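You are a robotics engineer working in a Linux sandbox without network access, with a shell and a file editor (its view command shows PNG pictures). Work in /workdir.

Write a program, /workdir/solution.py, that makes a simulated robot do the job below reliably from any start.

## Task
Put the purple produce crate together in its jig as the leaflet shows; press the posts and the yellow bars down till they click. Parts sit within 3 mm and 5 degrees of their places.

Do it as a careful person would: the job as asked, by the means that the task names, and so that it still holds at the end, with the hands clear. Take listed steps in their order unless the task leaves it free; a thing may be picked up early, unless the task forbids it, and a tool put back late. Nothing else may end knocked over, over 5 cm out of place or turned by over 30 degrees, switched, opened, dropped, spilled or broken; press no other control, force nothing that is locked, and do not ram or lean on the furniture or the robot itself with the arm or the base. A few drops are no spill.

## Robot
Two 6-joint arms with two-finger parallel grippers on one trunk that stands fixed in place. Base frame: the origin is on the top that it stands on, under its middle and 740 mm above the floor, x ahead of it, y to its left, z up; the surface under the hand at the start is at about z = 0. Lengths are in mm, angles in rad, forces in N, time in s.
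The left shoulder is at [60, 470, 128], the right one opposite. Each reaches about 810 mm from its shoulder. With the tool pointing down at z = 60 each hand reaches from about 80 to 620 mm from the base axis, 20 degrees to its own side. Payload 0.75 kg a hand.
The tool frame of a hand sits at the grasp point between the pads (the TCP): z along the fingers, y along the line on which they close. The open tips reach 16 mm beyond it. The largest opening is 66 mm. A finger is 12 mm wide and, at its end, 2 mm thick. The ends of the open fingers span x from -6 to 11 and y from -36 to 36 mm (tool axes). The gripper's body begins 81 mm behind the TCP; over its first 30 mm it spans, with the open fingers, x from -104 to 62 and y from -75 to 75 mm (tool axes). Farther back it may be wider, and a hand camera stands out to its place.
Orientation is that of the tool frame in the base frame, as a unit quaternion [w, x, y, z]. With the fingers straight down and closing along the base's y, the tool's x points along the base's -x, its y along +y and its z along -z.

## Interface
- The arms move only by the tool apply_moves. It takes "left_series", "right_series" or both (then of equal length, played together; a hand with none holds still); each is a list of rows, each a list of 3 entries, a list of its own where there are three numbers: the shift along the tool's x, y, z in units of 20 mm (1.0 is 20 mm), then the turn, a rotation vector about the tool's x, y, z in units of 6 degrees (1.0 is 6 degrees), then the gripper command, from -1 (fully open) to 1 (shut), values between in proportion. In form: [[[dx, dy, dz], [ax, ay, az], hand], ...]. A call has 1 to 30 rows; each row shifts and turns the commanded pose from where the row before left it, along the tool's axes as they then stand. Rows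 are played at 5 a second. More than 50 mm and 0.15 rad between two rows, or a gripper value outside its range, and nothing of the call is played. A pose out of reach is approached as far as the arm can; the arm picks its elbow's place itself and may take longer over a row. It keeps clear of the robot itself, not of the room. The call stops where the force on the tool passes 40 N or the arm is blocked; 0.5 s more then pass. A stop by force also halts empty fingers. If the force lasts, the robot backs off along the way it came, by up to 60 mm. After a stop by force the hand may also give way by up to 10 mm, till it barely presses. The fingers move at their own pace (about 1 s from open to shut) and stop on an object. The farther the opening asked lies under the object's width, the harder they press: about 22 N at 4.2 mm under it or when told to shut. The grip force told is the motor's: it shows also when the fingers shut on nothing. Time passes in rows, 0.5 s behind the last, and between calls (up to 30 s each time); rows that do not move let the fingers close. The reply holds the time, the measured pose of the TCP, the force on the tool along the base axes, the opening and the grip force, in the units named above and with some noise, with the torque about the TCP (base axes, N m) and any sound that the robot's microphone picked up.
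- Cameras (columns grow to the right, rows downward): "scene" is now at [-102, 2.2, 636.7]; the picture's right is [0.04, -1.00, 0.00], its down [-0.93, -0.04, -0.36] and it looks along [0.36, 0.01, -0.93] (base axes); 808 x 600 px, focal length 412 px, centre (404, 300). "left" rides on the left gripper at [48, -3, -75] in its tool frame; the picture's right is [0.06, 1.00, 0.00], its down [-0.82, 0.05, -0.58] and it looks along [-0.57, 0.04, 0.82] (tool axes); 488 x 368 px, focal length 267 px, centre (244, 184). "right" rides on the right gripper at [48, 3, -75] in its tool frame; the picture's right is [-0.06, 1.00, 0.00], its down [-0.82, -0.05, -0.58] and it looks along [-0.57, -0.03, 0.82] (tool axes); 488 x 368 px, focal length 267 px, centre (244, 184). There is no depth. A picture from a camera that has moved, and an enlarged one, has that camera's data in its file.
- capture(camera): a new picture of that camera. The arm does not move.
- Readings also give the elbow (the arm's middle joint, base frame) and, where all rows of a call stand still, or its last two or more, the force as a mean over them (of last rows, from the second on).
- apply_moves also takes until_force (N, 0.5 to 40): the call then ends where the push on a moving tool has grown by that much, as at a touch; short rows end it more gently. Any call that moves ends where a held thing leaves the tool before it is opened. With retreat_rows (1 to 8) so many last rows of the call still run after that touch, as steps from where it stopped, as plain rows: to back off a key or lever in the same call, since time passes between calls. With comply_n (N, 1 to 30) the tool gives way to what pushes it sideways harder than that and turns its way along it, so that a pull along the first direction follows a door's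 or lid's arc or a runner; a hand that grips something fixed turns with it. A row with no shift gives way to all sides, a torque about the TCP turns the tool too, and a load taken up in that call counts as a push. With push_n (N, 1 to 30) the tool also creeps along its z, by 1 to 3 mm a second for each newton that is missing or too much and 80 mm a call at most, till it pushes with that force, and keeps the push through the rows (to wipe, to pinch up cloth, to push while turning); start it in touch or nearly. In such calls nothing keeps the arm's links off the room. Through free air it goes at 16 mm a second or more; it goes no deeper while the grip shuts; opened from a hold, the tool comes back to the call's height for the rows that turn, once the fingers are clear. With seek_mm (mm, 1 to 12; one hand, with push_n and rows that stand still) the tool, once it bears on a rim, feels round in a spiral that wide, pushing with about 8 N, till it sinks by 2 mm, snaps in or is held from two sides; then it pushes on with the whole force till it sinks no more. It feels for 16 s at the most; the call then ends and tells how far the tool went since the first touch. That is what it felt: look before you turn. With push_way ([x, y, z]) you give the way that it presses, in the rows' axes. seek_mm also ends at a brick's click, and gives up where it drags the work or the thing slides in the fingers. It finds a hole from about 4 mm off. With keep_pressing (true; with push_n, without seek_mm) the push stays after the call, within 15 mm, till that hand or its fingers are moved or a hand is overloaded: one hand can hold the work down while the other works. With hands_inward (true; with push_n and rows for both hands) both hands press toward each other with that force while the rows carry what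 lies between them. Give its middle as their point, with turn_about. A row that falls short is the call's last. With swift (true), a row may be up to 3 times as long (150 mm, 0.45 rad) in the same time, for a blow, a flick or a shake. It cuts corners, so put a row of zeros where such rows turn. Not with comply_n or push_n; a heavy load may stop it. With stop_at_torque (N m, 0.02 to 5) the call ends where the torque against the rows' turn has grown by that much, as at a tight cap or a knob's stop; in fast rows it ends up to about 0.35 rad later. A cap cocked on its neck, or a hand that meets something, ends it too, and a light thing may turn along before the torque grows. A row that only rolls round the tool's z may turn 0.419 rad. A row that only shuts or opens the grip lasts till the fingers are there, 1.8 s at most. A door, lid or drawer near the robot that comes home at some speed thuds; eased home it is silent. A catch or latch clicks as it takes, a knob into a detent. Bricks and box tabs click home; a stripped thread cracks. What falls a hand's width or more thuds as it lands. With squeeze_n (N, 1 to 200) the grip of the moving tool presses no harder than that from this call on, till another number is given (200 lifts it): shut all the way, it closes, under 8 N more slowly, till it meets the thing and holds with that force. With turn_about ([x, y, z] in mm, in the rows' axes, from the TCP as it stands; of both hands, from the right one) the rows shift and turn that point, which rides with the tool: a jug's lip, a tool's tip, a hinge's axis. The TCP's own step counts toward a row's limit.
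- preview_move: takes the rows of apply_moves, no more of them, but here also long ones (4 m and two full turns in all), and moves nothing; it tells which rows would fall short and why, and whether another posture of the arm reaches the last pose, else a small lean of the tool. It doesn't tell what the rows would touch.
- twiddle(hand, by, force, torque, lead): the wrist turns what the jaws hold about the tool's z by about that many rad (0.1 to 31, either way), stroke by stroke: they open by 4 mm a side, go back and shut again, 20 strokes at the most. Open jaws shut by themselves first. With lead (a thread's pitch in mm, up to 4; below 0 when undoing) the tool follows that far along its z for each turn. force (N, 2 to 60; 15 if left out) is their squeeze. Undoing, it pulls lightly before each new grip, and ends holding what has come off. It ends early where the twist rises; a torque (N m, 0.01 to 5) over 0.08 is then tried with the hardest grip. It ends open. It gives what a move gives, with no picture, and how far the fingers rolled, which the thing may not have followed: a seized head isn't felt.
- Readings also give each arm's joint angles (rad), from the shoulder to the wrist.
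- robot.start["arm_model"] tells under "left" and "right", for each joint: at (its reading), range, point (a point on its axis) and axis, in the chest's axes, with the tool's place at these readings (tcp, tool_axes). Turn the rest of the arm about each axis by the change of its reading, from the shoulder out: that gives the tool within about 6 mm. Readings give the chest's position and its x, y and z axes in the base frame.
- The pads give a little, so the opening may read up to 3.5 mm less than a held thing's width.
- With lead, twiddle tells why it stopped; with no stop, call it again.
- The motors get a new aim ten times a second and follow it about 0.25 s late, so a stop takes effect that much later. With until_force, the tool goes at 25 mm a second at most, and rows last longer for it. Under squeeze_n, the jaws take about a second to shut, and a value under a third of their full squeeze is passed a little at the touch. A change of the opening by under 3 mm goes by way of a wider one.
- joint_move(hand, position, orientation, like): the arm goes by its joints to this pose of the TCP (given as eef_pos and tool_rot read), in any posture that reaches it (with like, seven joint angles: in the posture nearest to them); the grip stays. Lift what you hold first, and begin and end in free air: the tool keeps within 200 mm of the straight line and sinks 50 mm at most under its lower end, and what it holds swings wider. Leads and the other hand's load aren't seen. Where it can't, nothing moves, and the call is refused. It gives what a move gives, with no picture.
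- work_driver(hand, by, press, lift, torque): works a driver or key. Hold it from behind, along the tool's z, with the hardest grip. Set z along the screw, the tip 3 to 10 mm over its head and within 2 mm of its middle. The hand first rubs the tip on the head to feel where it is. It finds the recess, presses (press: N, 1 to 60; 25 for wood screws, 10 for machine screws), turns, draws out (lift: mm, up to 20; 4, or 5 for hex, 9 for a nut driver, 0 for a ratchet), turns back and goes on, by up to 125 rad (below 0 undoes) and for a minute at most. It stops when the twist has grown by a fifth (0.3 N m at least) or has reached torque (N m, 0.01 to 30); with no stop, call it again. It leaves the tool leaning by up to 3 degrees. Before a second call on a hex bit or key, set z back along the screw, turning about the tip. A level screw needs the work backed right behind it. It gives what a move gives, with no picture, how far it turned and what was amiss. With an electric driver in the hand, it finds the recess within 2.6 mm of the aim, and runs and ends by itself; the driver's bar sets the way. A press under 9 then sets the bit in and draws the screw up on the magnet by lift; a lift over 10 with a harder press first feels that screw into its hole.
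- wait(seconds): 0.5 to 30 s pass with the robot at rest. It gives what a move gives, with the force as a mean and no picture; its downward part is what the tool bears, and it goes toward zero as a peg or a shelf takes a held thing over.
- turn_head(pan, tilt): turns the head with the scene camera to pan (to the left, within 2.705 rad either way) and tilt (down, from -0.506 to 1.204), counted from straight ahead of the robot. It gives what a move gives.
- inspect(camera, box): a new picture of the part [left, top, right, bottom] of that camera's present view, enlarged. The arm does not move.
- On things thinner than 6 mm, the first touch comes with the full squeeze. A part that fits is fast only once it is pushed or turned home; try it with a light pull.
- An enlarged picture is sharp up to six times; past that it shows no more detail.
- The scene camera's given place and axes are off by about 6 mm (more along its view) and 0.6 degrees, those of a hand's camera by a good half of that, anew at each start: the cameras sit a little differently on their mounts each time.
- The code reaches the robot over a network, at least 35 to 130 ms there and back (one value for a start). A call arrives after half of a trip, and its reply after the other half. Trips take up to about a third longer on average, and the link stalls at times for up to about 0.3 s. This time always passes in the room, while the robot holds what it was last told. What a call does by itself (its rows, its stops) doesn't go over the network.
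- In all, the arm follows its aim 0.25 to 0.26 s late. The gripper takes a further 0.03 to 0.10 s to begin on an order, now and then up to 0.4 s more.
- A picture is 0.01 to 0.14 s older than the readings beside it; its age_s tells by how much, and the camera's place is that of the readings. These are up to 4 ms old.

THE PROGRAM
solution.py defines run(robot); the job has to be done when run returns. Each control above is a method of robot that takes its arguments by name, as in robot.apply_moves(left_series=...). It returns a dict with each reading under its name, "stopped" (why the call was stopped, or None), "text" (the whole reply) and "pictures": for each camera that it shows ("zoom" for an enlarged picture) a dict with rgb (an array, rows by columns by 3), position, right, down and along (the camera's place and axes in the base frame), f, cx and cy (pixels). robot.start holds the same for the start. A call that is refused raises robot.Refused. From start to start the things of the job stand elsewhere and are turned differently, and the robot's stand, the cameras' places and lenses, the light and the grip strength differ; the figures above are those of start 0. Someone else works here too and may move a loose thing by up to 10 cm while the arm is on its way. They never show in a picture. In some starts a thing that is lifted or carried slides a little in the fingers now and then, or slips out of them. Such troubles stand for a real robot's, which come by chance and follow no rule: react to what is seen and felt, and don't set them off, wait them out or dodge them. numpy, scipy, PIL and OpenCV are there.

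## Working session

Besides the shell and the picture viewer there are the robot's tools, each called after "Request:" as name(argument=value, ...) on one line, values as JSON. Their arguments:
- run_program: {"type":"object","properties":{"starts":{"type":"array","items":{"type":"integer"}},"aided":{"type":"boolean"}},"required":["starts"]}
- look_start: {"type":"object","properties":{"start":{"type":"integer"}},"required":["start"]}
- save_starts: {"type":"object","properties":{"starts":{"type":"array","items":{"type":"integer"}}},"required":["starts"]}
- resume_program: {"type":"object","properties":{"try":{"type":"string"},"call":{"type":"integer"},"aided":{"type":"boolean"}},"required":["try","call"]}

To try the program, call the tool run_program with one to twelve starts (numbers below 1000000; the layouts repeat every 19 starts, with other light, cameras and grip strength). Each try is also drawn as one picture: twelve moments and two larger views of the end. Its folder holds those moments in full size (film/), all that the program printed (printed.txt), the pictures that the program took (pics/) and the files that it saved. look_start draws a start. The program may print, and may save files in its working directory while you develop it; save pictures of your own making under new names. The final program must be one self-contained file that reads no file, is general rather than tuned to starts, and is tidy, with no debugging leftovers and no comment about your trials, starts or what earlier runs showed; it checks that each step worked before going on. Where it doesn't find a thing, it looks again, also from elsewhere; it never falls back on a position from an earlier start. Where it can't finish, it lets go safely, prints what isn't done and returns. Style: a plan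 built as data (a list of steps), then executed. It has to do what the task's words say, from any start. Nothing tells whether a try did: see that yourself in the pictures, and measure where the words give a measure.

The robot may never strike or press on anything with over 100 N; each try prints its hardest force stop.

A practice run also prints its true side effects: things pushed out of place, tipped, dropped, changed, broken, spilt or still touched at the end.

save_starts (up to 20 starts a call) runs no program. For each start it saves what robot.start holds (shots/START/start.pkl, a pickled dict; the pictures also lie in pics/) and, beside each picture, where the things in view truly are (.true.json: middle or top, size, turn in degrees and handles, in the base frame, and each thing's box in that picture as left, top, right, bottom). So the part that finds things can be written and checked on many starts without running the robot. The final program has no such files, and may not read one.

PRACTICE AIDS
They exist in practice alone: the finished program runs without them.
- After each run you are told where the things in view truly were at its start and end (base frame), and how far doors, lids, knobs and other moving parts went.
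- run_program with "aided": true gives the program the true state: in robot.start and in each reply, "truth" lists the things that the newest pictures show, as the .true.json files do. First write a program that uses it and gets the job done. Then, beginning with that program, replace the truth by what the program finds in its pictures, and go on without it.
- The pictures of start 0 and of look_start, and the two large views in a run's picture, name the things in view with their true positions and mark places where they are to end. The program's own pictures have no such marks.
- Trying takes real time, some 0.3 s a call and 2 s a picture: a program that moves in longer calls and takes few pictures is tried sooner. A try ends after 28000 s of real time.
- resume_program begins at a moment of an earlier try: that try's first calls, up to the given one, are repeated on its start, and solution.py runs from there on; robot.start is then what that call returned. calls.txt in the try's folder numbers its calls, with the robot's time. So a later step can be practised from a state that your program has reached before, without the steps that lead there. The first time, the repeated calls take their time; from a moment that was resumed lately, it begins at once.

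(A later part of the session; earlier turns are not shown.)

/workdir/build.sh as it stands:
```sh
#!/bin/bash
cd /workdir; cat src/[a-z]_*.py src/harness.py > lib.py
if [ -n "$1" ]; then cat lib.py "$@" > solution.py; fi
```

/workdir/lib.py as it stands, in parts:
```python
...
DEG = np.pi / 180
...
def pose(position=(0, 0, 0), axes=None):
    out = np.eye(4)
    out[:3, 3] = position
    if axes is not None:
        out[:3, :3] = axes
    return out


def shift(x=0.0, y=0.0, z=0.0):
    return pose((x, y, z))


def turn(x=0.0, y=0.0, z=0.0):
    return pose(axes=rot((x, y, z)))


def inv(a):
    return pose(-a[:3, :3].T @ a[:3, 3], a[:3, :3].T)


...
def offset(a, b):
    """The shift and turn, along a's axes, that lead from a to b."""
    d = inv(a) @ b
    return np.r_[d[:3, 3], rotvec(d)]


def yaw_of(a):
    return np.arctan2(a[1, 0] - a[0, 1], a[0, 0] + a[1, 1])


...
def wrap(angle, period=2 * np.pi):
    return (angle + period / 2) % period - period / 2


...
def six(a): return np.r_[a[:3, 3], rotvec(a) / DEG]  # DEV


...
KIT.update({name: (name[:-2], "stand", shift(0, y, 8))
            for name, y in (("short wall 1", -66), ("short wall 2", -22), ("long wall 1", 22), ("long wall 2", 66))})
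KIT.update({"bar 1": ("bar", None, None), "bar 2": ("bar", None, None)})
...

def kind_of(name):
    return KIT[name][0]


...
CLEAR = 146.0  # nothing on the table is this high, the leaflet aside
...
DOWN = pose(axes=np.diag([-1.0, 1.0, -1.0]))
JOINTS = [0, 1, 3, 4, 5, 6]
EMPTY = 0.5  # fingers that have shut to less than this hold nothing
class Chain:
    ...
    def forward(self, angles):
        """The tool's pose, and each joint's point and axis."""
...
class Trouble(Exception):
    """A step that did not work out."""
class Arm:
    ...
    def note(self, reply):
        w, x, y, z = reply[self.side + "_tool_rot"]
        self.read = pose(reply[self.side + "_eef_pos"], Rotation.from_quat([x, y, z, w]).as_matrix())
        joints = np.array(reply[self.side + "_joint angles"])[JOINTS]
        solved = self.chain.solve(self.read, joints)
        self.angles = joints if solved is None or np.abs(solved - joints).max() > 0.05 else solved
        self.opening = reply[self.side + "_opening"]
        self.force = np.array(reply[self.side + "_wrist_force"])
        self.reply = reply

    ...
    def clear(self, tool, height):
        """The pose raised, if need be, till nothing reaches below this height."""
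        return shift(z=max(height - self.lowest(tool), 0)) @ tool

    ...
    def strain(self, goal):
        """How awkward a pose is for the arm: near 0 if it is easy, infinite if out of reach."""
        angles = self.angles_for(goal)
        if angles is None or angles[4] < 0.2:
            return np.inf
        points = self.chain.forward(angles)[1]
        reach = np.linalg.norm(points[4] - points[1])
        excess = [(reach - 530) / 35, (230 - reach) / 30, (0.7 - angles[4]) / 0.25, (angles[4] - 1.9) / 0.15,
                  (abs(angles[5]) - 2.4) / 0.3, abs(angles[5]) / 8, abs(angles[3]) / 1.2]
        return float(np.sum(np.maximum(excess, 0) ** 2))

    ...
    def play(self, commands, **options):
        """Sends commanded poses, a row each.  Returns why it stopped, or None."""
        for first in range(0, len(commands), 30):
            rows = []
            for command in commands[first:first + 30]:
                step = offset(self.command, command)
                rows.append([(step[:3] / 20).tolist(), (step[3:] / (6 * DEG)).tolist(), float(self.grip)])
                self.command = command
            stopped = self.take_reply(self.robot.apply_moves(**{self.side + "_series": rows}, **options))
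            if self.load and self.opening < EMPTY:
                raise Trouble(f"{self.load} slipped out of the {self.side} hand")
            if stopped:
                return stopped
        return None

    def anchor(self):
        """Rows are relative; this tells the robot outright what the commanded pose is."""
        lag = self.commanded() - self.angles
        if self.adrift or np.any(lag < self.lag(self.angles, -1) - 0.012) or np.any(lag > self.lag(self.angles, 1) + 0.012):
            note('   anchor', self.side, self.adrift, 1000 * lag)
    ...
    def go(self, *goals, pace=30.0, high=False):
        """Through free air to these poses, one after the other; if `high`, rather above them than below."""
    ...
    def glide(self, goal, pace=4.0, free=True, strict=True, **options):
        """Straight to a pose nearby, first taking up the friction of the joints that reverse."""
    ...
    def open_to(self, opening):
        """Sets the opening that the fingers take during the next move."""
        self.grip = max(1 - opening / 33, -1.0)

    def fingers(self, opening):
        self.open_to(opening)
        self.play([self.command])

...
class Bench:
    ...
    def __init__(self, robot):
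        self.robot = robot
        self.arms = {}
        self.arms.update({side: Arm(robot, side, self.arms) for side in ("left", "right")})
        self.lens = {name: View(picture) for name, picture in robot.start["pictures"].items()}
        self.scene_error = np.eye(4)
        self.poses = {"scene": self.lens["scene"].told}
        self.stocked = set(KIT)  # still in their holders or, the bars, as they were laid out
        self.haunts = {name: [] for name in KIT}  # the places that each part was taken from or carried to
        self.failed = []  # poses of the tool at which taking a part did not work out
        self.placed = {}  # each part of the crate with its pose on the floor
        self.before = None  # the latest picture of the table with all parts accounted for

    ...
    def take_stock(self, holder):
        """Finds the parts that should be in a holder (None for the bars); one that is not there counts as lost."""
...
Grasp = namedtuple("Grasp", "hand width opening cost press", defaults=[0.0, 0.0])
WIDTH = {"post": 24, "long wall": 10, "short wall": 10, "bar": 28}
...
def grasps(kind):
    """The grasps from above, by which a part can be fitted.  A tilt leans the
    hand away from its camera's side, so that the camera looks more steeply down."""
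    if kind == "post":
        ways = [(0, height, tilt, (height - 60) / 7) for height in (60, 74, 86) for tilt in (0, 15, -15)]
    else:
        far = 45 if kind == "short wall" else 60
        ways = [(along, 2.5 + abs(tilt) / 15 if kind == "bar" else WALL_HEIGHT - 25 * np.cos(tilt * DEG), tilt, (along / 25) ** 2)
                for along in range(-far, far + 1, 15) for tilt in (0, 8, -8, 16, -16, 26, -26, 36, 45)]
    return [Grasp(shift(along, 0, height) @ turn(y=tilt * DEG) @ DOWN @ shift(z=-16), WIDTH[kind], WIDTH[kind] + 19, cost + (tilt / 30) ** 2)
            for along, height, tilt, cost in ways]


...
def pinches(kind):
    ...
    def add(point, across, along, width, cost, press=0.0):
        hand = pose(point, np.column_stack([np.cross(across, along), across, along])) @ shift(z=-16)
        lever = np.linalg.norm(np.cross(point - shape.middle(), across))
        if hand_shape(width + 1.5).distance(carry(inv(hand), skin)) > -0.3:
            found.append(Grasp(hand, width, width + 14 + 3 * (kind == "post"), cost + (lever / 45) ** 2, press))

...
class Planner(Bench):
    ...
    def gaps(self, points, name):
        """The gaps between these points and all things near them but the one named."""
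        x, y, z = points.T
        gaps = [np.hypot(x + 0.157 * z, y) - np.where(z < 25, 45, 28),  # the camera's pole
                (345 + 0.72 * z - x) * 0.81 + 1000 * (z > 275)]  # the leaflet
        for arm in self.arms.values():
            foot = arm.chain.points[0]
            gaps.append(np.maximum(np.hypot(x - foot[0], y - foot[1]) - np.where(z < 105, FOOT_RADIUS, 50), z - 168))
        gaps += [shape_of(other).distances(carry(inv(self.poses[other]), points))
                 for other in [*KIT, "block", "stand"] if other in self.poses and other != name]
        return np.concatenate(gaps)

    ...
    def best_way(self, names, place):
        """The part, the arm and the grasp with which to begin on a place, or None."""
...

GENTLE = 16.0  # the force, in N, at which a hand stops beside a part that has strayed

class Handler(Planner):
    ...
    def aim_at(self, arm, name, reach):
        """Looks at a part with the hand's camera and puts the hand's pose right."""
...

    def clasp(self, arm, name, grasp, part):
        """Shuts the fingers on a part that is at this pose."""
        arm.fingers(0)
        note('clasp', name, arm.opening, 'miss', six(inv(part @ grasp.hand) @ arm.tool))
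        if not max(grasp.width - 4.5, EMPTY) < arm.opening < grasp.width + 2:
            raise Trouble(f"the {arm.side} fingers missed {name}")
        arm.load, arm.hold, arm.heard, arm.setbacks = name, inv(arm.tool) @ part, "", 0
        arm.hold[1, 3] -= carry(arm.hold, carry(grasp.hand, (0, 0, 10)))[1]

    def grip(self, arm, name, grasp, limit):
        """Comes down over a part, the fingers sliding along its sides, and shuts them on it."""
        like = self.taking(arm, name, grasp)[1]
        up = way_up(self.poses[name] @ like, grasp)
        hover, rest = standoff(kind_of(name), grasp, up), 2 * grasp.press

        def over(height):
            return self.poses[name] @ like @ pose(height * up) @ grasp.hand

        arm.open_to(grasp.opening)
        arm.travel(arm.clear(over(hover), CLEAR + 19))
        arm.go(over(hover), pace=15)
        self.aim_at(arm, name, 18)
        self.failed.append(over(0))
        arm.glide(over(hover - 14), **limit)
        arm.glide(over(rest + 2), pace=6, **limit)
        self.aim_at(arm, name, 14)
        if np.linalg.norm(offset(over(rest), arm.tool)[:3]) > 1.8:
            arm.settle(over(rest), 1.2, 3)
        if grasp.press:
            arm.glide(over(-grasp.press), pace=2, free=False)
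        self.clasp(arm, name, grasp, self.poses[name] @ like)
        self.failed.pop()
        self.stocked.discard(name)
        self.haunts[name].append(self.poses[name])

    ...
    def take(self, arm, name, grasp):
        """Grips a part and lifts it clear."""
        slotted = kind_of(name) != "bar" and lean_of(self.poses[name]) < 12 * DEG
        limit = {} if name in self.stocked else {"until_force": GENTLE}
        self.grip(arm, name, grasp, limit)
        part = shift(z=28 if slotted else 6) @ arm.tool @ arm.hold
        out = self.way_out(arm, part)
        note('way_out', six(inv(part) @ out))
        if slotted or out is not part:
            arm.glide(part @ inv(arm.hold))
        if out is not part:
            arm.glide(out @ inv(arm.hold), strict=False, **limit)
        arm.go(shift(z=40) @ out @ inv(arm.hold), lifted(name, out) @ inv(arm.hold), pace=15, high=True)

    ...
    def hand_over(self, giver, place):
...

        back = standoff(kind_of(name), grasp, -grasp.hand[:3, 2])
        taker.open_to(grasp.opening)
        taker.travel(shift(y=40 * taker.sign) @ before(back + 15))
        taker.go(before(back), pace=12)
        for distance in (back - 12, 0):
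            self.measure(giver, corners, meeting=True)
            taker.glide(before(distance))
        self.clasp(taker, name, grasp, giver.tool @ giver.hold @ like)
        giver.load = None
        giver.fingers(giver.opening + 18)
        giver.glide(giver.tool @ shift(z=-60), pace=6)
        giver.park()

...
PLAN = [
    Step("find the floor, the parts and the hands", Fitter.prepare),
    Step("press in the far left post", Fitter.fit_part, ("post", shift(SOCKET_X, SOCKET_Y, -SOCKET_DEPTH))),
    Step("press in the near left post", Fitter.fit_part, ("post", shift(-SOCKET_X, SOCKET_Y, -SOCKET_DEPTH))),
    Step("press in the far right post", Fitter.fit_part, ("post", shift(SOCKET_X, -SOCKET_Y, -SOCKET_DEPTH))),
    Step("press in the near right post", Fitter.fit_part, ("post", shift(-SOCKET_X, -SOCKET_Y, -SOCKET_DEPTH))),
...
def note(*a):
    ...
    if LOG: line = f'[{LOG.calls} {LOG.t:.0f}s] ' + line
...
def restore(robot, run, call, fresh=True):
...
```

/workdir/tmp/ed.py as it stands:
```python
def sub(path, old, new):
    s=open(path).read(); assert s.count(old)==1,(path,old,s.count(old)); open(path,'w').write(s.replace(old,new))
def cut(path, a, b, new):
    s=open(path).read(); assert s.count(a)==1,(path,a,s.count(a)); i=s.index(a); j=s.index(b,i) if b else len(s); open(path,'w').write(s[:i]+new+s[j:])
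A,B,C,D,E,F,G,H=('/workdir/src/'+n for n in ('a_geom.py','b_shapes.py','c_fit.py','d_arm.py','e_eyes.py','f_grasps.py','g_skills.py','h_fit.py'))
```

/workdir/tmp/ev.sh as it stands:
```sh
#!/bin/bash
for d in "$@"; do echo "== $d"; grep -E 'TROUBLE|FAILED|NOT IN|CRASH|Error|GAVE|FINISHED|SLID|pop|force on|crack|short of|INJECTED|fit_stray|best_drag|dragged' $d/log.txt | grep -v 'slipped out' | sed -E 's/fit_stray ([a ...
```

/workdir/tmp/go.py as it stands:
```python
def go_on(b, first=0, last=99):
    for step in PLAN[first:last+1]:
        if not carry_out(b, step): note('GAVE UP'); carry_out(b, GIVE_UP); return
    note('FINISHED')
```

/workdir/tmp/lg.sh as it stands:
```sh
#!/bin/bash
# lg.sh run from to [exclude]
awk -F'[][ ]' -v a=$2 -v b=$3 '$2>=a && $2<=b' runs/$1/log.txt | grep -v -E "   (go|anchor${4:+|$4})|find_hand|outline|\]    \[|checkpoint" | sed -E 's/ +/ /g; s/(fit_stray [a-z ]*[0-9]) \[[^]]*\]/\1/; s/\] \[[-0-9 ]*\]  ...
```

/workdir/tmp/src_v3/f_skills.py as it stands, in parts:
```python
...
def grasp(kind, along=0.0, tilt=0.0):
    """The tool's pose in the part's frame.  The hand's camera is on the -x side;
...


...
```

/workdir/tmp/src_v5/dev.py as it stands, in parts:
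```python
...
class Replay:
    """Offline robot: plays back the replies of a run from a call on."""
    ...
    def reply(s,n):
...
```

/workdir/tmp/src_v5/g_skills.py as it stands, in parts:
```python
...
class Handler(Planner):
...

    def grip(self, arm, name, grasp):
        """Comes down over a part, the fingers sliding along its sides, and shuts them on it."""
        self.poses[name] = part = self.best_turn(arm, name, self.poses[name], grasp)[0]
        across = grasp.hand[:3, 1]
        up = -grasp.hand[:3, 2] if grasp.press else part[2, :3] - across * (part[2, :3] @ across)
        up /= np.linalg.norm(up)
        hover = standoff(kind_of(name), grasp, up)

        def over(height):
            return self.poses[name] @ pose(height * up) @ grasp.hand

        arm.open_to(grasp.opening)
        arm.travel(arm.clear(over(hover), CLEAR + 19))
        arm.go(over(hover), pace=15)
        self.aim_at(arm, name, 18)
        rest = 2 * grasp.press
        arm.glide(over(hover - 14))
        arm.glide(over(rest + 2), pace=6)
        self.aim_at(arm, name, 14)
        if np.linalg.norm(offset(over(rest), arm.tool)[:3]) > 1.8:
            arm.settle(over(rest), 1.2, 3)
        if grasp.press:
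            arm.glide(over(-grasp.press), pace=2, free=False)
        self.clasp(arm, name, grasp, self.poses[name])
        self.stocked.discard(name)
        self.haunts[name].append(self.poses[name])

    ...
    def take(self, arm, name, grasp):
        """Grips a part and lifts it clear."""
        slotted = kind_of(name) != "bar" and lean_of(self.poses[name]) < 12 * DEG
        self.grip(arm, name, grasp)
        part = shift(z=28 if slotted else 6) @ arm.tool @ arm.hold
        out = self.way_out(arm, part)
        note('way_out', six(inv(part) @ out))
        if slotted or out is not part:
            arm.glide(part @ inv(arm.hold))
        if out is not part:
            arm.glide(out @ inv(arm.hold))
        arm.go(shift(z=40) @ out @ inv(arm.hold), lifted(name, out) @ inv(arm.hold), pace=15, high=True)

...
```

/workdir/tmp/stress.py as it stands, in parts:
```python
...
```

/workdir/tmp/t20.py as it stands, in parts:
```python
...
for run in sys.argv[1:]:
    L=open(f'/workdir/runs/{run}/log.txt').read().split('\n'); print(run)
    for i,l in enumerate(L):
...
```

View /workdir/tmp/a.png

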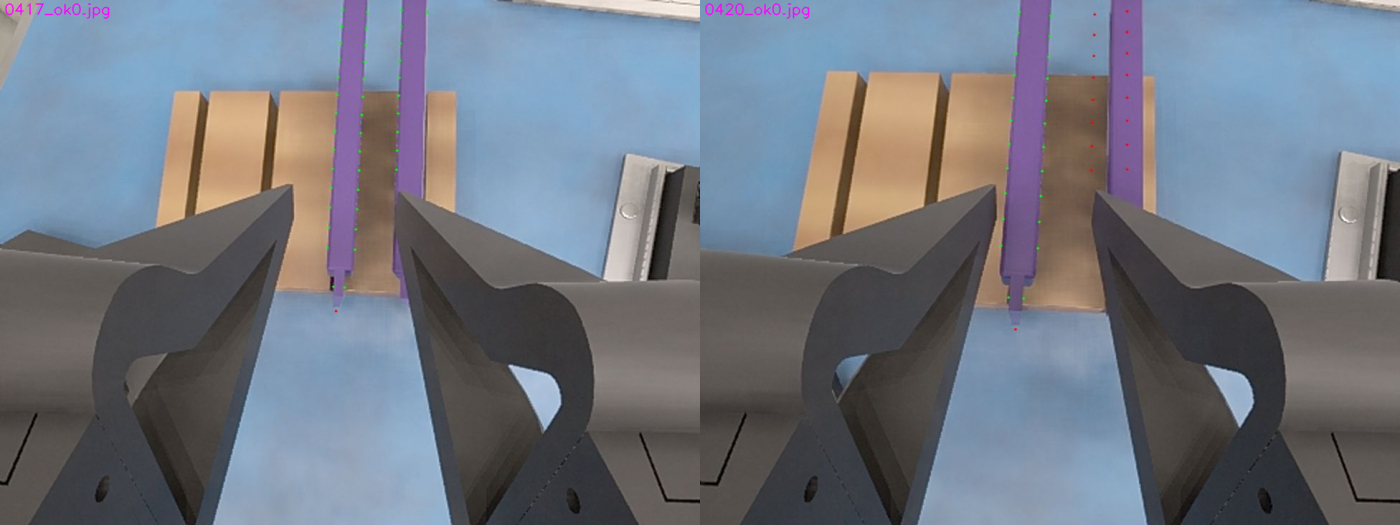

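```bash
cd /workdir; python3 - <<'E'
import sys; sys.path.insert(0,'tmp')
from ed import *
sub(F,'''    return [Grasp(shift(along, 0, height) @ turn(y=tilt * DEG) @ DOWN @ shift(z=-16), WIDTH[kind], WIDTH[kind] + 19, cost + (tilt / 30) ** 2)
            for along, height, tilt, cost in ways]
''','''    found = [Grasp(shift(along, 0, height) @ turn(y=tilt * DEG) @ DOWN @ shift(z=-16), WIDTH[kind], WIDTH[kind] + 19, cost + (tilt / 30) ** 2)
             for along, height, tilt, cost in ways]
    if "wall" in kind:  # shallow and narrow, for walls that lean toward each other in their stand
        found += [Grasp(shift(z=11) @ grasp.hand, grasp.width, grasp.width + 9, grasp.cost + 8) for grasp in found if grasp.cost < 1]
    return found
''')
sub(F,"cost + (lever / 45) ** 2, press))","cost + (lever / (25 if press else 45)) ** 2, press))")
sub(G,'''    def clasp(self, arm, name, grasp, part):
        """Shuts the fingers on a part that is at this pose."""
        arm.fingers(0)
        note('clasp', name, arm.opening, 'miss', six(inv(part @ grasp.hand) @ arm.tool))
        if not max(grasp.width - 4.5, EMPTY) < arm.opening < grasp.width + 2:
            raise Trouble(f"the {arm.side} fingers missed {name}")
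''','''    def clasp(self, arm, name, grasp, part, like):
        """Shuts the fingers on a part at this pose, by a grasp that is meant for that turn of it."""
        arm.fingers(0)
        skew, part = wrap(yaw_of(like), np.pi / 2), part @ like
        note('clasp', name, arm.opening, 'miss', six(inv(part @ grasp.hand) @ arm.tool), skew / DEG)
        if not max(grasp.width - 4.5, EMPTY) < arm.opening < grasp.width * (np.cos(skew) + abs(np.sin(skew))) + 2:
            raise Trouble(f"the {arm.side} fingers missed {name}")
        if arm.opening > grasp.width + 1:  # held by its edges, it has not rolled over
            part = part @ turn(z=-skew)
''')
sub(G,"self.clasp(arm, name, grasp, self.poses[name] @ like)","self.clasp(arm, name, grasp, self.poses[name], like)")
sub(G,"self.clasp(taker, name, grasp, giver.tool @ giver.hold @ like)","self.clasp(taker, name, grasp, giver.tool @ giver.hold, like)")
sub(G,"def grip(self, arm, name, grasp, limit):","def grip(self, arm, name, grasp):")
sub(G,"""        arm.open_to(grasp.opening)
        arm.travel(arm.clear(over(hover), CLEAR + 19))
        arm.go(over(hover), pace=15)
        self.aim_at(arm, name, 18)
        self.failed.append(over(0))
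        arm.glide(over(hover - 14), **limit)
        arm.glide(over(rest + 2), pace=6, **limit)
""","""        self.failed.append(over(0))
        arm.open_to(grasp.opening)
        arm.travel(arm.clear(over(hover), CLEAR + 19))
        arm.go(over(hover), pace=15)
        self.aim_at(arm, name, 18)
        arm.glide(over(hover - 14), until_force=GENTLE)
        arm.glide(over(rest + 2), pace=5, until_force=GENTLE)
""")
sub(G,"""        limit = {} if name in self.stocked else {"until_force": GENTLE}
        self.grip(arm, name, grasp, limit)
""","""        self.grip(arm, name, grasp)
""")
sub(G,"strict=False, **limit)","strict=False, until_force=GENTLE)")
sub(G,"GENTLE = 16.0  # the force, in N, at which a hand stops beside a part that has strayed","GENTLE = 18.0  # the force, in N, at which a hand stops on its way to a part")
sub(E,"        self.failed = []  # poses of the tool at which taking a part did not work out","        self.failed = []  # poses of the tool at which taking a part was begun and not finished")
sub(D,"""        if stopped:
            raise Trouble(stopped)

    def travel""","""        if stopped:
            raise Trouble(stopped)
        if np.linalg.norm(offset(goals[-1], self.tool)[:3]) > 30:
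            self.adrift = True
            self.anchor()
            raise Trouble(f"the {self.side} arm falls short of {np.round(goals[-1][:3, 3])}")

    def travel""")
sub(D,"""        excess = [(reach - 530) / 35,""","""        pole = pole_distance(np.linspace(points[2], points[4], 6)).min()
        excess = [(110 - pole) / 8, (reach - 530) / 35,""")
sub(D,"(angles[4] - 1.9) / 0.15,\n                  (abs","\n                  (angles[4] - 1.9) / 0.15, (abs")
sub(B,"def kind_of(name):",'''def pole_distance(points):
    """How far these points are from the middle of the pole that carries the scene camera."""
    return np.hypot(points[:, 0] + 0.157 * points[:, 2], points[:, 1])


def kind_of(name):''')
sub(F,"gaps = [np.hypot(x + 0.157 * z, y) - np.where(z < 25, 45, 28),  # the camera's pole","gaps = [pole_distance(points) - np.where(z < 25, 45, 28),")
s=open(D).read(); open(D,'w').write(s.replace(", \n",",\n"))
E
./build.sh; cat > tmp/t37.py <<'E'
import sys,time; sys.path[:0]=['/workdir','/workdir/src']
import lib, dev
from lib import *
run='029_start0'; r=dev.Replay(run,412); b=restore(r,run,412,False); b.take_stock('stand'); arm=b.arms['left']
b.best_way(['short wall 1','short wall 2'],PLAN[7].arguments[1])
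r=dev.Replay(run,864); b=restore(r,run,864,False); arm=b.arms['left']
for c in range(873,876):
    arm.note(r.reply(c)); p=arm.chain.forward(arm.angles)[1]; print(c,pole_distance(np.linspace(p[2],p[4],6)),r.log[c][2]['text'][-200:].replace('\n',' | '))
# smallest pole distance and largest go miss in ordinary runs
import glob,re
for run in ('027_start3','027_start5','029_start4','029_start11'):
    r=dev.Replay(run,0); low=[]
    for c,(n,k,rep) in r.log.items():
        if n=='apply_moves':
            for a in b.arms.values():
                p=a.chain.forward(np.array(rep[a.side+'_joint angles'])[JOINTS])[1]; low.append(pole_distance(np.linspace(p[2],p[4],6)).min())
    g=[np.linalg.norm(np.array(m.split(),float)) for m in re.findall(r'   go \[([^]]*)\]',open(f'runs/{run}/log.txt').read())]
    print(run,np.sort(low)[:30:6],np.sort(g)[-4:])
E
python3 tmp/t37.py | cut -c1-330
```

```text
[414 0s] stock {'short wall 1': 0.83, 'short wall 2': 0.79}
[414 0s] best_way short wall 1 left 32.68 24.66 [ 0.  0. 80.  0.  0.  0.] 10
873 [479.97 420.5  361.04 301.58 242.13 182.72] 420.6] | left joints allow a turn about the tool's z of: [4.189, -1.92] | chest position: [-0.0, -0.0, 127.9] | chest axes: [[1.0, 0.0, 0.0], [0.0, 1.0, 0.0], [0.0, 0.0, 1.0]] | head pan, tilt: [0.038, 1.201]
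874 [417.13 357.77 298.47 239.28 180.3  121.85] 20.6] | left joints allow a turn about the tool's z of: [0.175, -1.571] | chest position: [-0.0, -0.0, 127.9] | chest axes: [[1.0, 0.0, 0.0], [0.0, 1.0, 0.0], [0.0, 0.0, 1.0]] | head pan, tilt: [0.038, 1.201]
875 [416.23 356.91 297.65 238.5  179.6  121.27] 20.6] | left joints allow a turn about the tool's z of: [0.175, -1.571] | chest position: [-0.0, -0.0, 127.9] | chest axes: [[1.0, 0.0, 0.0], [0.0, 1.0, 0.0], [0.0, 0.0, 1.0]] | head pan, tilt: [0.038, 1.201]
027_start3 [164.33 167.34 175.7  179.98 183.5 ] [11.41 11.45 11.99 12.14]
027_start5 [171.52 177.5  180.67 185.21 187.46] [10.41 11.37 12.37 12.45]
029_start4 [161.82 166.29 171.9  176.68 178.01] [12.1  13.17 13.2  14.19]
029_start11 [167.13 171.42 179.17 182.61 184.35] [12.48 12.76 12.84 14.59]
```

```bash
cd /workdir; sed -i 's|(110 - pole) / 8|(150 - pole) / 8|' src/d_arm.py; ./build.sh tmp/go.py tmp/inject.py tmp/stress.py; python3 tmp/t16.py 0 2 | tail -5 | cut -c1-200; sed -i 's/best_drag|dragged/best_drag|JUMP/' tmp/ev.sh; sed -i 's/(go|anchor/(go|observe|anchor/' tmp/lg.sh
```

```text
Traceback (most recent call last):
  File "/workdir/tmp/t16.py", line 19, in <module>
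    name,tk,g=b.best_way(names,place); c=b.best_turn(tk,name,b.poses[name],g)[1]+g.cost
    ^^^^^^^^^
TypeError: cannot unpack non-iterable NoneType object
```

Request:
run_program(starts=[1,2,9,10,12,13])

```text
start 1: the program ran to its end; ended at 842 s after 482 calls; force stops 0; side effects: none; picture: runs/030_start1/film.png
truly, at the start (base frame, mm): long crate wall middle [153.0, 340.0, 55.0], turned 21.0 degrees; long crate wall middle [169.0, 299.0, 55.0], turned 21.0 degrees; short crate wall middle [186.0, 258.0, 55.0], turned 21.0 degrees; short crate wall middle [202.0, 217.0, 55.0], turned 21.0 degrees; corner post middle [177.0, -289.0, 67.0], turned -64.0 degrees; corner post middle [232.0, -262.0, 67.0], turned -64.0 degrees; corner post middle [204.0, -345.0, 67.0], turned -64.0 degrees; corner post middle [259.0, -318.0, 67.0], turned -64.0 degrees; stacking bar middle [41.0, -240.0, 10.0], turned -7.0 degrees; stacking bar middle [109.0, -314.0, 10.0], turned -7.0 degrees; leaflet middle [468.0, -96.0, 133.0], turned -81.0 degrees; crate floor middle [199.0, 0.0, 14.0], turned -90.0 degrees; post block middle [218.0, -304.0, 10.0], turned -64.0 degrees; wall stand middle [176.0, 281.0, 15.0], turned -69.0 degrees
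truly, at the end (base frame, mm): long crate wall middle [124.0, 1.0, 71.0], turned 90.0 degrees; long crate wall middle [274.0, 1.0, 71.0], turned -90.0 degrees; short crate wall middle [198.0, -115.0, 71.0], turned 0.0 degrees; short crate wall middle [199.0, 116.0, 71.0], turned 0.0 degrees; corner post middle [124.0, -114.0, 71.0], turned -90.0 degrees; corner post middle [274.0, -115.0, 71.0], turned -90.0 degrees; corner post middle [124.0, 116.0, 71.0], turned -1.0 degrees; corner post middle [274.0, 115.0, 71.0], turned 89.0 degrees; stacking bar middle [199.0, 116.0, 129.0], turned 90.0 degrees; stacking bar middle [199.0, -114.0, 129.0], turned -90.0 degrees; post block middle [218.0, -304.0, 10.0], turned -64.0 degrees; wall stand middle [176.0, 281.0, 15.0], turned -68.0 degrees; leaflet middle [468.0, -96.0, 133.0], turned -81.0 degrees

start 2: the program ran to its end; ended at 1020 s after 556 calls; force stops 0; side effects: none; picture: runs/030_start2/film.png
truly, at the start (base frame, mm): long crate wall middle [168.0, 368.0, 55.0], turned 15.0 degrees; long crate wall middle [180.0, 325.0, 55.0], turned 15.0 degrees; short crate wall middle [191.0, 283.0, 55.0], turned 15.0 degrees; short crate wall middle [202.0, 240.0, 55.0], turned 15.0 degrees; corner post middle [250.0, -265.0, 67.0], turned -116.0 degrees; corner post middle [306.0, -292.0, 67.0], turned -116.0 degrees; corner post middle [223.0, -321.0, 67.0], turned -116.0 degrees; corner post middle [279.0, -348.0, 67.0], turned -116.0 degrees; stacking bar middle [25.0, -269.0, 10.0], turned 7.0 degrees; stacking bar middle [124.0, -257.0, 10.0], turned -7.0 degrees; leaflet middle [502.0, 80.0, 133.0], turned -86.0 degrees; crate floor middle [199.0, 0.0, 14.0], turned -90.0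 degrees; post block middle [265.0, -307.0, 10.0], turned -116.0 degrees; wall stand middle [184.0, 307.0, 15.0], turned -75.0 degrees
truly, at the end (base frame, mm): long crate wall middle [124.0, 1.0, 71.0], turned 90.0 degrees; long crate wall middle [274.0, 0.0, 71.0], turned -90.0 degrees; short crate wall middle [198.0, -115.0, 71.0], turned 180.0 degrees; short crate wall middle [199.0, 115.0, 71.0], turned 0.0 degrees; corner post middle [274.0, 115.0, 71.0], turned -1.0 degrees; corner post middle [273.0, -115.0, 71.0], turned 180.0 degrees; corner post middle [124.0, 115.0, 71.0], turned 89.0 degrees; corner post middle [123.0, -115.0, 71.0], turned 179.0 degrees; stacking bar middle [199.0, 115.0, 129.0], turned 90.0 degrees; stacking bar middle [198.0, -115.0, 129.0], turned -90.0 degrees; post block middle [265.0, -307.0, 10.0], turned -116.0 degrees; wall stand middle [184.0, 309.0, 15.0], turned -76.0 degrees; leaflet middle [502.0, 80.0, 133.0], turned -86.0 degrees
Could not press in the far left post: post 1 is not where it was
Could not slide in the near long wall: long wall 2 slipped out of the left hand
Could not slide in the right short wall: short wall 2 slipped out of the left hand

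start 9: the program ran to its end; ended at 757 s after 419 calls; force stops 0; side effects: none; picture: runs/030_start9/film.png
truly, at the start (base frame, mm): long crate wall middle [78.0, 349.0, 55.0], turned 5.0 degrees; long crate wall middle [82.0, 305.0, 55.0], turned 5.0 degrees; short crate wall middle [86.0, 261.0, 55.0], turned 5.0 degrees; short crate wall middle [90.0, 217.0, 55.0], turned 5.0 degrees; corner post middle [241.0, -203.0, 67.0], turned -74.0 degrees; corner post middle [301.0, -186.0, 67.0], turned -74.0 degrees; corner post middle [258.0, -262.0, 67.0], turned -74.0 degrees; corner post middle [318.0, -246.0, 67.0], turned -74.0 degrees; stacking bar middle [29.0, -279.0, 10.0], turned 14.0 degrees; stacking bar middle [97.0, -306.0, 10.0], turned -2.0 degrees; leaflet middle [520.0, -56.0, 133.0], turned -93.0 degrees; crate floor middle [199.0, 0.0, 14.0], turned -90.0 degrees; post block middle [279.0, -224.0, 10.0], turned -74.0 degrees; wall stand middle [84.0, 286.0, 15.0], turned -85.0 degrees
truly, at the end (base frame, mm): long crate wall middle [124.0, 0.0, 71.0], turned 90.0 degrees; long crate wall middle [274.0, -1.0, 71.0], turned -90.0 degrees; short crate wall middle [85.0, 271.0, 55.0], turned 4.0 degrees; short crate wall middle [88.0, 204.0, 32.0], turned 4.0 degrees; corner post middle [124.0, 115.0, 71.0], turned 179.0 degrees; corner post middle [274.0, 114.0, 71.0], turned 90.0 degrees; corner post middle [124.0, -115.0, 71.0], turned -91.0 degrees; corner post middle [274.0, -116.0, 71.0], turned -90.0 degrees; stacking bar middle [29.0, -279.0, 10.0], turned 14.0 degrees; stacking bar middle [97.0, -306.0, 10.0], turned -2.0 degrees; post block middle [279.0, -224.0, 10.0], turned -74.0 degrees; wall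 stand middle [83.0, 289.0, 15.0], turned -86.0 degrees
Could not press in the far left post: post 3 slipped out of the right hand
Could not slide in the far long wall: long wall 1 slipped out of the left hand
Could not slide in the far long wall: the left fingers missed long wall 1
Could not slide in the left short wall: short wall 1 slipped out of the left hand
Could not slide in the left short wall: 'NoneType' object is not subscriptable
Could not slide in the left short wall: 'NoneType' object is not subscriptable
Could not slide in the left short wall: 'NoneType' object is not subscriptable
Could not slide in the left short wall: 'NoneType' object is not subscriptable
Could not slide in the left short wall: 'NoneType' object is not subscriptable
Could not slide in the left short wall: 'NoneType' object is not subscriptable
Could not slide in the left short wall: 'NoneType' object is not subscriptable

start 10: the program ran to its end; ended at 1196 s after 653 calls; force stops 0; side effects: none; picture: runs/030_start10/film.png
truly, at the start (base frame, mm): long crate wall middle [91.0, 330.0, 55.0], turned 35.0 degrees; long crate wall middle [116.0, 294.0, 55.0], turned 35.0 degrees; short crate wall middle [141.0, 258.0, 55.0], turned 35.0 degrees; short crate wall middle [165.0, 222.0, 55.0], turned 35.0 degrees; corner post middle [213.0, -256.0, 67.0], turned -87.0 degrees; corner post middle [274.0, -253.0, 67.0], turned -87.0 degrees; corner post middle [215.0, -318.0, 67.0], turned -87.0 degrees; corner post middle [277.0, -315.0, 67.0], turned -87.0 degrees; stacking bar middle [27.0, -163.0, 10.0], turned -17.0 degrees; stacking bar middle [158.0, -264.0, 10.0], turned -2.0 degrees; leaflet middle [458.0, -25.0, 133.0], turned -95.0 degrees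; crate floor middle [199.0, 0.0, 14.0], turned -90.0 degrees; post block middle [245.0, -285.0, 10.0], turned -87.0 degrees; wall stand middle [127.0, 278.0, 15.0], turned -55.0 degrees
truly, at the end (base frame, mm): long crate wall middle [125.0, 1.0, 71.0], turned 90.0 degrees; long crate wall middle [273.0, 0.0, 71.0], turned -90.0 degrees; short crate wall middle [199.0, -115.0, 71.0], turned 0.0 degrees; short crate wall middle [200.0, 115.0, 71.0], turned 180.0 degrees; corner post middle [124.0, -114.0, 71.0], turned 179.0 degrees; corner post middle [274.0, -115.0, 71.0], turned -90.0 degrees; corner post middle [274.0, 115.0, 71.0], turned 89.0 degrees; corner post middle [124.0, 116.0, 71.0], turned 91.0 degrees; stacking bar middle [199.0, 115.0, 129.0], turned 90.0 degrees; stacking bar middle [199.0, -115.0, 129.0], turned -90.0 degrees; post block middle [245.0, -285.0, 10.0], turned -87.0 degrees; wall stand middle [126.0, 278.0, 15.0], turned -55.0 degrees
Could not press in the near left post: post 2 slipped out of the left hand
Could not slide in the near long wall: long wall 2 slipped out of the left hand
Could not slide in the right short wall: short wall 2 slipped out of the right hand
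Could not slide in the right short wall: short wall 2 slipped out of the right hand

start 12: the program ran to its end; ended at 1229 s after 640 calls; force stops 0; side effects: none; picture: runs/030_start12/film.png
truly, at the start (base frame, mm): long crate wall middle [196.0, 338.0, 55.0], turned -10.0 degrees; long crate wall middle [188.0, 294.0, 55.0], turned -10.0 degrees; short crate wall middle [180.0, 251.0, 55.0], turned -10.0 degrees; short crate wall middle [172.0, 208.0, 55.0], turned -10.0 degrees; corner post middle [286.0, -185.0, 67.0], turned -103.0 degrees; corner post middle [346.0, -199.0, 67.0], turned -103.0 degrees; corner post middle [272.0, -245.0, 67.0], turned -103.0 degrees; corner post middle [332.0, -259.0, 67.0], turned -103.0 degrees; stacking bar middle [49.0, -303.0, 10.0], turned 9.0 degrees; stacking bar middle [148.0, -267.0, 10.0], turned 27.0 degrees; leaflet middle [514.0, 34.0, 133.0], turned -86.0 degrees; post block middle [309.0, -222.0, 10.0], turned -103.0 degrees; crate floor middle [199.0, 0.0, 14.0], turned -90.0 degrees; wall stand middle [184.0, 275.0, 15.0], turned -100.0 degrees
truly, at the end (base frame, mm): long crate wall middle [125.0, -1.0, 71.0], turned -90.0 degrees; long crate wall middle [275.0, -1.0, 71.0], turned -90.0 degrees; short crate wall middle [199.0, -115.0, 71.0], turned 0.0 degrees; short crate wall middle [200.0, 114.0, 71.0], turned 0.0 degrees; corner post middle [275.0, 115.0, 71.0], turned -1.0 degrees; corner post middle [275.0, -115.0, 71.0], turned 180.0 degrees; corner post middle [125.0, 115.0, 71.0], turned 90.0 degrees; corner post middle [125.0, -115.0, 71.0], turned 179.0 degrees; stacking bar middle [200.0, -115.0, 129.0], turned -90.0 degrees; stacking bar middle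 [200.0, 115.0, 129.0], turned -90.0 degrees; wall stand middle [184.0, 276.0, 15.0], turned -101.0 degrees; post block middle [309.0, -222.0, 10.0], turned -103.0 degrees
Could not press in the far left post: post 2 is not where it was
Could not slide in the far long wall: long wall 1 is not where it was
Could not slide in the near long wall: long wall 2 slipped out of the left hand
Could not slide in the right short wall: short wall 2 slipped out of the right hand
Could not slide in the right short wall: the right fingers missed short wall 2
Could not press on the left bar: bar 2 slipped out of the left hand

start 13: the program ran to its end; ended at 1228 s after 686 calls; force stops 0; side effects: none; picture: runs/030_start13/film.png
truly, at the start (base frame, mm): long crate wall middle [236.0, 348.0, 55.0], turned -5.0 degrees; long crate wall middle [232.0, 304.0, 55.0], turned -5.0 degrees; short crate wall middle [228.0, 260.0, 55.0], turned -5.0 degrees; short crate wall middle [224.0, 216.0, 55.0], turned -5.0 degrees; corner post middle [207.0, -261.0, 67.0], turned -117.0 degrees; corner post middle [262.0, -289.0, 67.0], turned -117.0 degrees; corner post middle [178.0, -316.0, 67.0], turned -117.0 degrees; corner post middle [234.0, -344.0, 67.0], turned -117.0 degrees; stacking bar middle [40.0, -297.0, 10.0], turned -13.0 degrees; stacking bar middle [116.0, -279.0, 10.0], turned 5.0 degrees; leaflet middle [494.0, -124.0, 133.0], turned -92.0 degrees; crate floor middle [199.0, 0.0, 14.0], turned -90.0 degrees; post block middle [220.0, -303.0, 10.0], turned -117.0 degrees; wall stand middle [230.0, 285.0, 15.0], turned -95.0 degrees
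truly, at the end (base frame, mm): long crate wall middle [123.0, 0.0, 71.0], turned -90.0 degrees; long crate wall middle [273.0, 0.0, 71.0], turned -90.0 degrees; short crate wall middle [198.0, -115.0, 71.0], turned 0.0 degrees; short crate wall middle [198.0, 115.0, 71.0], turned 0.0 degrees; corner post middle [273.0, 115.0, 71.0], turned 180.0 degrees; corner post middle [273.0, -115.0, 71.0], turned 180.0 degrees; corner post middle [123.0, 115.0, 71.0], turned 90.0 degrees; corner post middle [123.0, -115.0, 71.0], turned 0.0 degrees; stacking bar middle [198.0, 115.0, 129.0], turned 90.0 degrees; stacking bar middle [198.0, -115.0, 129.0], turned -90.0 degrees; post block middle [220.0, -303.0, 10.0], turned -117.0 degrees; wall stand middle [230.0, 285.0, 15.0], turned -95.0 degrees; leaflet middle [494.0, -124.0, 133.0], turned -92.0 degrees
Could not press in the far left post: post 4 slipped out of the right hand
Could not press in the near right post: post 2 is not seen in the hand
Could not press in the near right post: post 2 is not seen in the hand
Could not press in the near right post: post 2 slipped out of the right hand
Could not press on the left bar: bar 1 slipped out of the left hand
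```

```bash
cd /workdir; grep -m1 -A22 CRASH runs/030_start9/log.txt | grep -v '\^' | tail -9 | cut -c1-170; tmp/ev.sh runs/030_start{1,2,9,12,13} | grep -v -E "CRASH|TypeError" | cut -c1-130; cat tmp/t16.py
```

```text
  File "solution.py", line 1991, in make_room
    best = self.best_way(names, place)
  File "solution.py", line 2303, in best_way
    out=best(names, place); name=out[0]; group=KIT[name][1] or name
TypeError: 'NoneType' object is not subscriptable

[397 716s] #### STEP draw the hands back
[399 733s] == checkpoint draw the hands back
[399 733s] #### STEP slide in the left short wall
== runs/030_start1
[67 123s] observe [0.64, 0.7, 0.7] [[-0.5, -0.8, -0.8], [0.2, -0.8, 1.5], [0.2, -0.8, 1.5]] JUMP
[76 138s] observe [0.49, 0.81, 0.8] [[2.2, -0.0, -0.7], [2.5, 4.2, -0.9], [2.7, 4.2, -1.0]] JUMP
[76 138s] SLID post 2 0.47 0.76 [-2.59 -0.1 -5.15 -0.16 1.13 0.39]
[76 138s] observe [0.55, 0.91, 0.91] [[2.6, -0.2, -0.4], [2.7, 4.0, -0.5], [2.7, 4.0, -0.6]] JUMP
[112 200s] INJECTED post 1 6 8
[124 222s] observe [0.47, 0.64, 0.64] [[-0.5, 0.7, 0.3], [-1.8, 0.8, -0.3], [-1.8, 0.8, -0.3]] JUMP
[319 542s] INJECTED short wall 1 5 19
[482 840s] FINISHED
== runs/030_start2
[37 62s] INJECTED move block 31.29
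[40 71s] observe [0.21, 0.26, 0.24] [[0.6, 0.6, -0.6], [2.3, -8.5, -1.5], [2.3, -8.4, -1.7]] JUMP
[40 71s] TROUBLE press in the far left post post 1 is not where it was
[117 216s] SLID post 2 0.74 0.81 [-0.42 0.5 0.36 0.69 0.29 -1.38]
[286 507s] INJECTED long wall 2 4 6
[298 520s] stray long wall 2 0.81 [130.46 1.73 71.04 0.07 -0.18 -89.91]
[388 700s] INJECTED short wall 2 2 9
[402 717s] stray short wall 2 0.62 [195.19 286.54 54.15 4.35 0.04 14.54]
[417 776s] SLID short wall 2 0.65 0.72 [ 2.06 1.26 0.85 1.01 -1.37 -0.18]
[556 1018s] FINISHED
== runs/030_start9
[47 87s] INJECTED post 3 7 12
[59 98s] stray post 3 0.63 [199.38 -83.46 86.23 0.01 0.14 -34.31]
[77 143s] SLID post 3 0.56 0.73 [ 0.27 -0.14 -2.56 -0.13 -0.26 -0.21]
[148 275s] INJECTED post 4 4 9
[154 282s] SLID post 4 0.34 0.7 [ 0.33 0.59 -26.26 0.4 -0.46 0.72]
[240 428s] INJECTED long wall 1 3 10
[253 444s] stray long wall 1 0.64 [ 76.08 324.11 53.54 28.4 1.63 5.75]
[261 482s] TROUBLE slide in the far long wall the left fingers missed long wall 1
[276 499s] stray long wall 1 0.67 [ 78.86 306.93 54.88 7.45 0.46 4.14]
[385 703s] INJECTED short wall 1 1 29
[397 716s] stray short wall 1 0.66 [ 84.86 204.18 31.93 -83.04 -3.22 3.83]
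[417 755s] GAVE UP
== runs/030_start12
[36 63s] INJECTED move block 31.29
[39 72s] TROUBLE press in the far left post post 2 is not where it was
[222 400s] INJECTED move stand 92.41
[226 414s] TROUBLE slide in the far long wall long wall 1 is not where it was
[284 525s] INJECTED long wall 2 7 10
[296 538s] stray long wall 2 0.67 [196.51 330.28 54.63 7.38 -0.37 -10.49]
[366 669s] INJECTED short wall 1 3 17
[407 766s] INJECTED short wall 2 5 13
[420 781s] stray short wall 2 0.65 [ 213.54 -194. 23.95 -60.71 -80.57 77.57]
[430 834s] TROUBLE slide in the right short wall the right fingers missed short wall 2
[445 854s] stray short wall 2 0.6 [ 203.01 -220.3 14.4 -71.12 -87.65 70.2 ]
[560 1092s] INJECTED bar 2 4 30
[572 1106s] stray bar 2 0.78 [195.3 12.18 127.65 -0.74 -0.24 19.98]
[640 1226s] FINISHED
== runs/030_start13
[49 90s] INJECTED post 4 7 13
[61 102s] stray post 4 0.6 [ 84.95 -53.42 43.55 -97.01 30.05 105.41]
[64 102s] stray post 4 0.23 [ 204.32 -250.96 59.49 -0.91 1.01 140.04]
[67 102s] stray post 4 0.21 [127.21 6.4 95.93 -2.6 -2.26 88.94]
[72 118s] stray post 4 0.6 [ 84.87 -53.28 43.62 -74.48 -39.81 36.01]
[75 118s] stray post 4 0.25 [ 209.04 -256.2 56.55 -13.14 9.69 155.88]
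[78 118s] stray post 4 0.15 [123.67 9.16 94.86 2.48 -1.08 96.47]
[85 140s] stray post 4 0.53 [ 83.7 -53.53 46.07 -75.51 -38.05 37.54]
[88 140s] stray post 4 0.29 [ 228.8 -272.54 62.44 0.21 0.57 141.95]
[91 140s] stray post 4 0.19 [130.45 9.38 82.24 0.17 -0.2 88.56]
[97 163s] stray post 4 0.62 [ 84.54 -53.17 45.18 -96.4 28.91 105.38]
[129 241s] SLID post 4 0.67 0.77 [ 0.03 -1.19 0.75 -1.48 0.24 0.13]
[163 301s] SLID post 1 0.67 0.75 [ 0.04 -0.11 -2.82 -0.23 -0.12 0.84]
[246 445s] SLID post 2 0.44 0.78 [ 0.28 -0.71 -8.66 -0.6 -0.18 1.38]
[250 449s] TROUBLE press in the near right post post 2 is not seen in the hand
[261 466s] TROUBLE press in the near right post post 2 is not seen in the hand
[270 479s] SLID post 2 0.4 0.53 [ -3.25 1.65 -40.31 0.75 0.75 -0.65]
[274 483s] SLID post 2 0.69 0.84 [-4.59 0.21 -3.05 0.16 2.81 -0.54]
[301 531s] SLID post 2 0.68 0.74 [ 0.09 -0.06 -2.57 -0.08 -0.25 0.07]
[304 540s] INJECTED post 2 3 8
[319 559s] stray post 2 0.61 [ 54.66 -123.66 23.87 82.04 -77.45 -57.49]
[430 784s] SLID long wall 2 0.37 0.92 [ -0.18 0.23 -12.81 0.08 0.35 -0.1 ]
[545 990s] INJECTED short wall 2 3 18
[603 1095s] INJECTED bar 1 1 8
[618 1114s] stray bar 1 0.68 [198.44 109.55 128.82 0.8 0.04 -0.49]
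[628 1147s] said heard: pop
[640 1162s] bar on [-0.53 0.09 5.36 0.04 0.16 -0.32] pop [-0.6 -1. 1.8]
[641 1164s] bar pressed [ 0. 0.02 0.64 0.16 0.04 -0.31] pop snap [ 1.6 -2.7 4. ]
[686 1226s] FINISHED
import sys,time; sys.path[:0]=['/workdir','/workdir/src']
import lib; from lib import *
import dev
lib.note=lambda *a:None; lib.show=lambda *a:None
def truth(b,f):
    k={'long crate wall':'long wall','short crate wall':'short wall','stacking bar':'bar','corner post':'post'}; cnt={}
    for t in f.truth:
        c=t['centre']; yaw=t['yaw']*DEG+(np.pi/2 if t['size'][1]>t['size'][0] else 0)
        if t['name'] in k:
            kk=k[t['name']]; cnt[kk]=cnt.get(kk,0)+1; b.poses[f'{kk} {cnt[kk]}']=shift(c[0],c[1],t['foot_top_z'][0])@turn(z=yaw)
        elif t['name']=='crate floor': b.poses['floor']=shift(c[0],c[1],24)
        elif t['name']=='post block': b.poses['block']=shift(c[0],c[1])@turn(z=t['yaw']*DEG)
        elif t['name']=='wall stand': b.poses['stand']=shift(c[0],c[1])@turn(z=t['yaw']*DEG+np.pi/2)
if __name__=='__main__':
  for n in range(int(sys.argv[1]),int(sys.argv[2])):
    f=dev.Fake(n); b=Fitter(f); truth(b,f); L,R=b.arms['left'],b.arms['right']; out=[]; t0=time.time()
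    for i,(label,kind,place) in enumerate(PLAN):
        names=[m for m in KIT if kind_of(m)==kind and m not in b.placed]
        name,tk,g=b.best_way(names,place); c=b.best_turn(tk,name,b.poses[name],g)[1]+g.cost
        fi,re=b.fitting(tk,name,g,place),b.resting(tk,name,g); v=six(g.hand@shift(z=16)@DOWN)
        s=f'{tk.side[0]}{c:.1f}'
        if fi<min(re+6,18): s+=f'+{fi:.1f}'
        elif re<20: s+=f'r{re-6:.1f}'
        else:
            cc,T,like,part=b.passing(tk,name,g,place); w=six(like@T.hand@shift(z=16)@DOWN@inv(like)); s+=f'[{v[0]:.0f},{v[4]:.0f}>{w[0]:.0f},{w[4]:.0f},{like[0,0]:.0f} c{cc:.1f}]'
        if kind=='bar':
            R.load=name; R.hold=inv(R.tool)@b.poses[name]; p=shift(z=6)@b.poses[name]; o=b.way_out(R,p); R.load=None
            if o is not p: s+=str(np.round(six(inv(p)@o)[[0,1,5]]).astype(int))+f'g{b.gap(carry(o,SHAPES["bar"].skin(12)),name):.0f}'
        out.append(s); b.placed[name]=place
    print(n,' '.join(out),f'{time.time()-t0:.0f}s')
```

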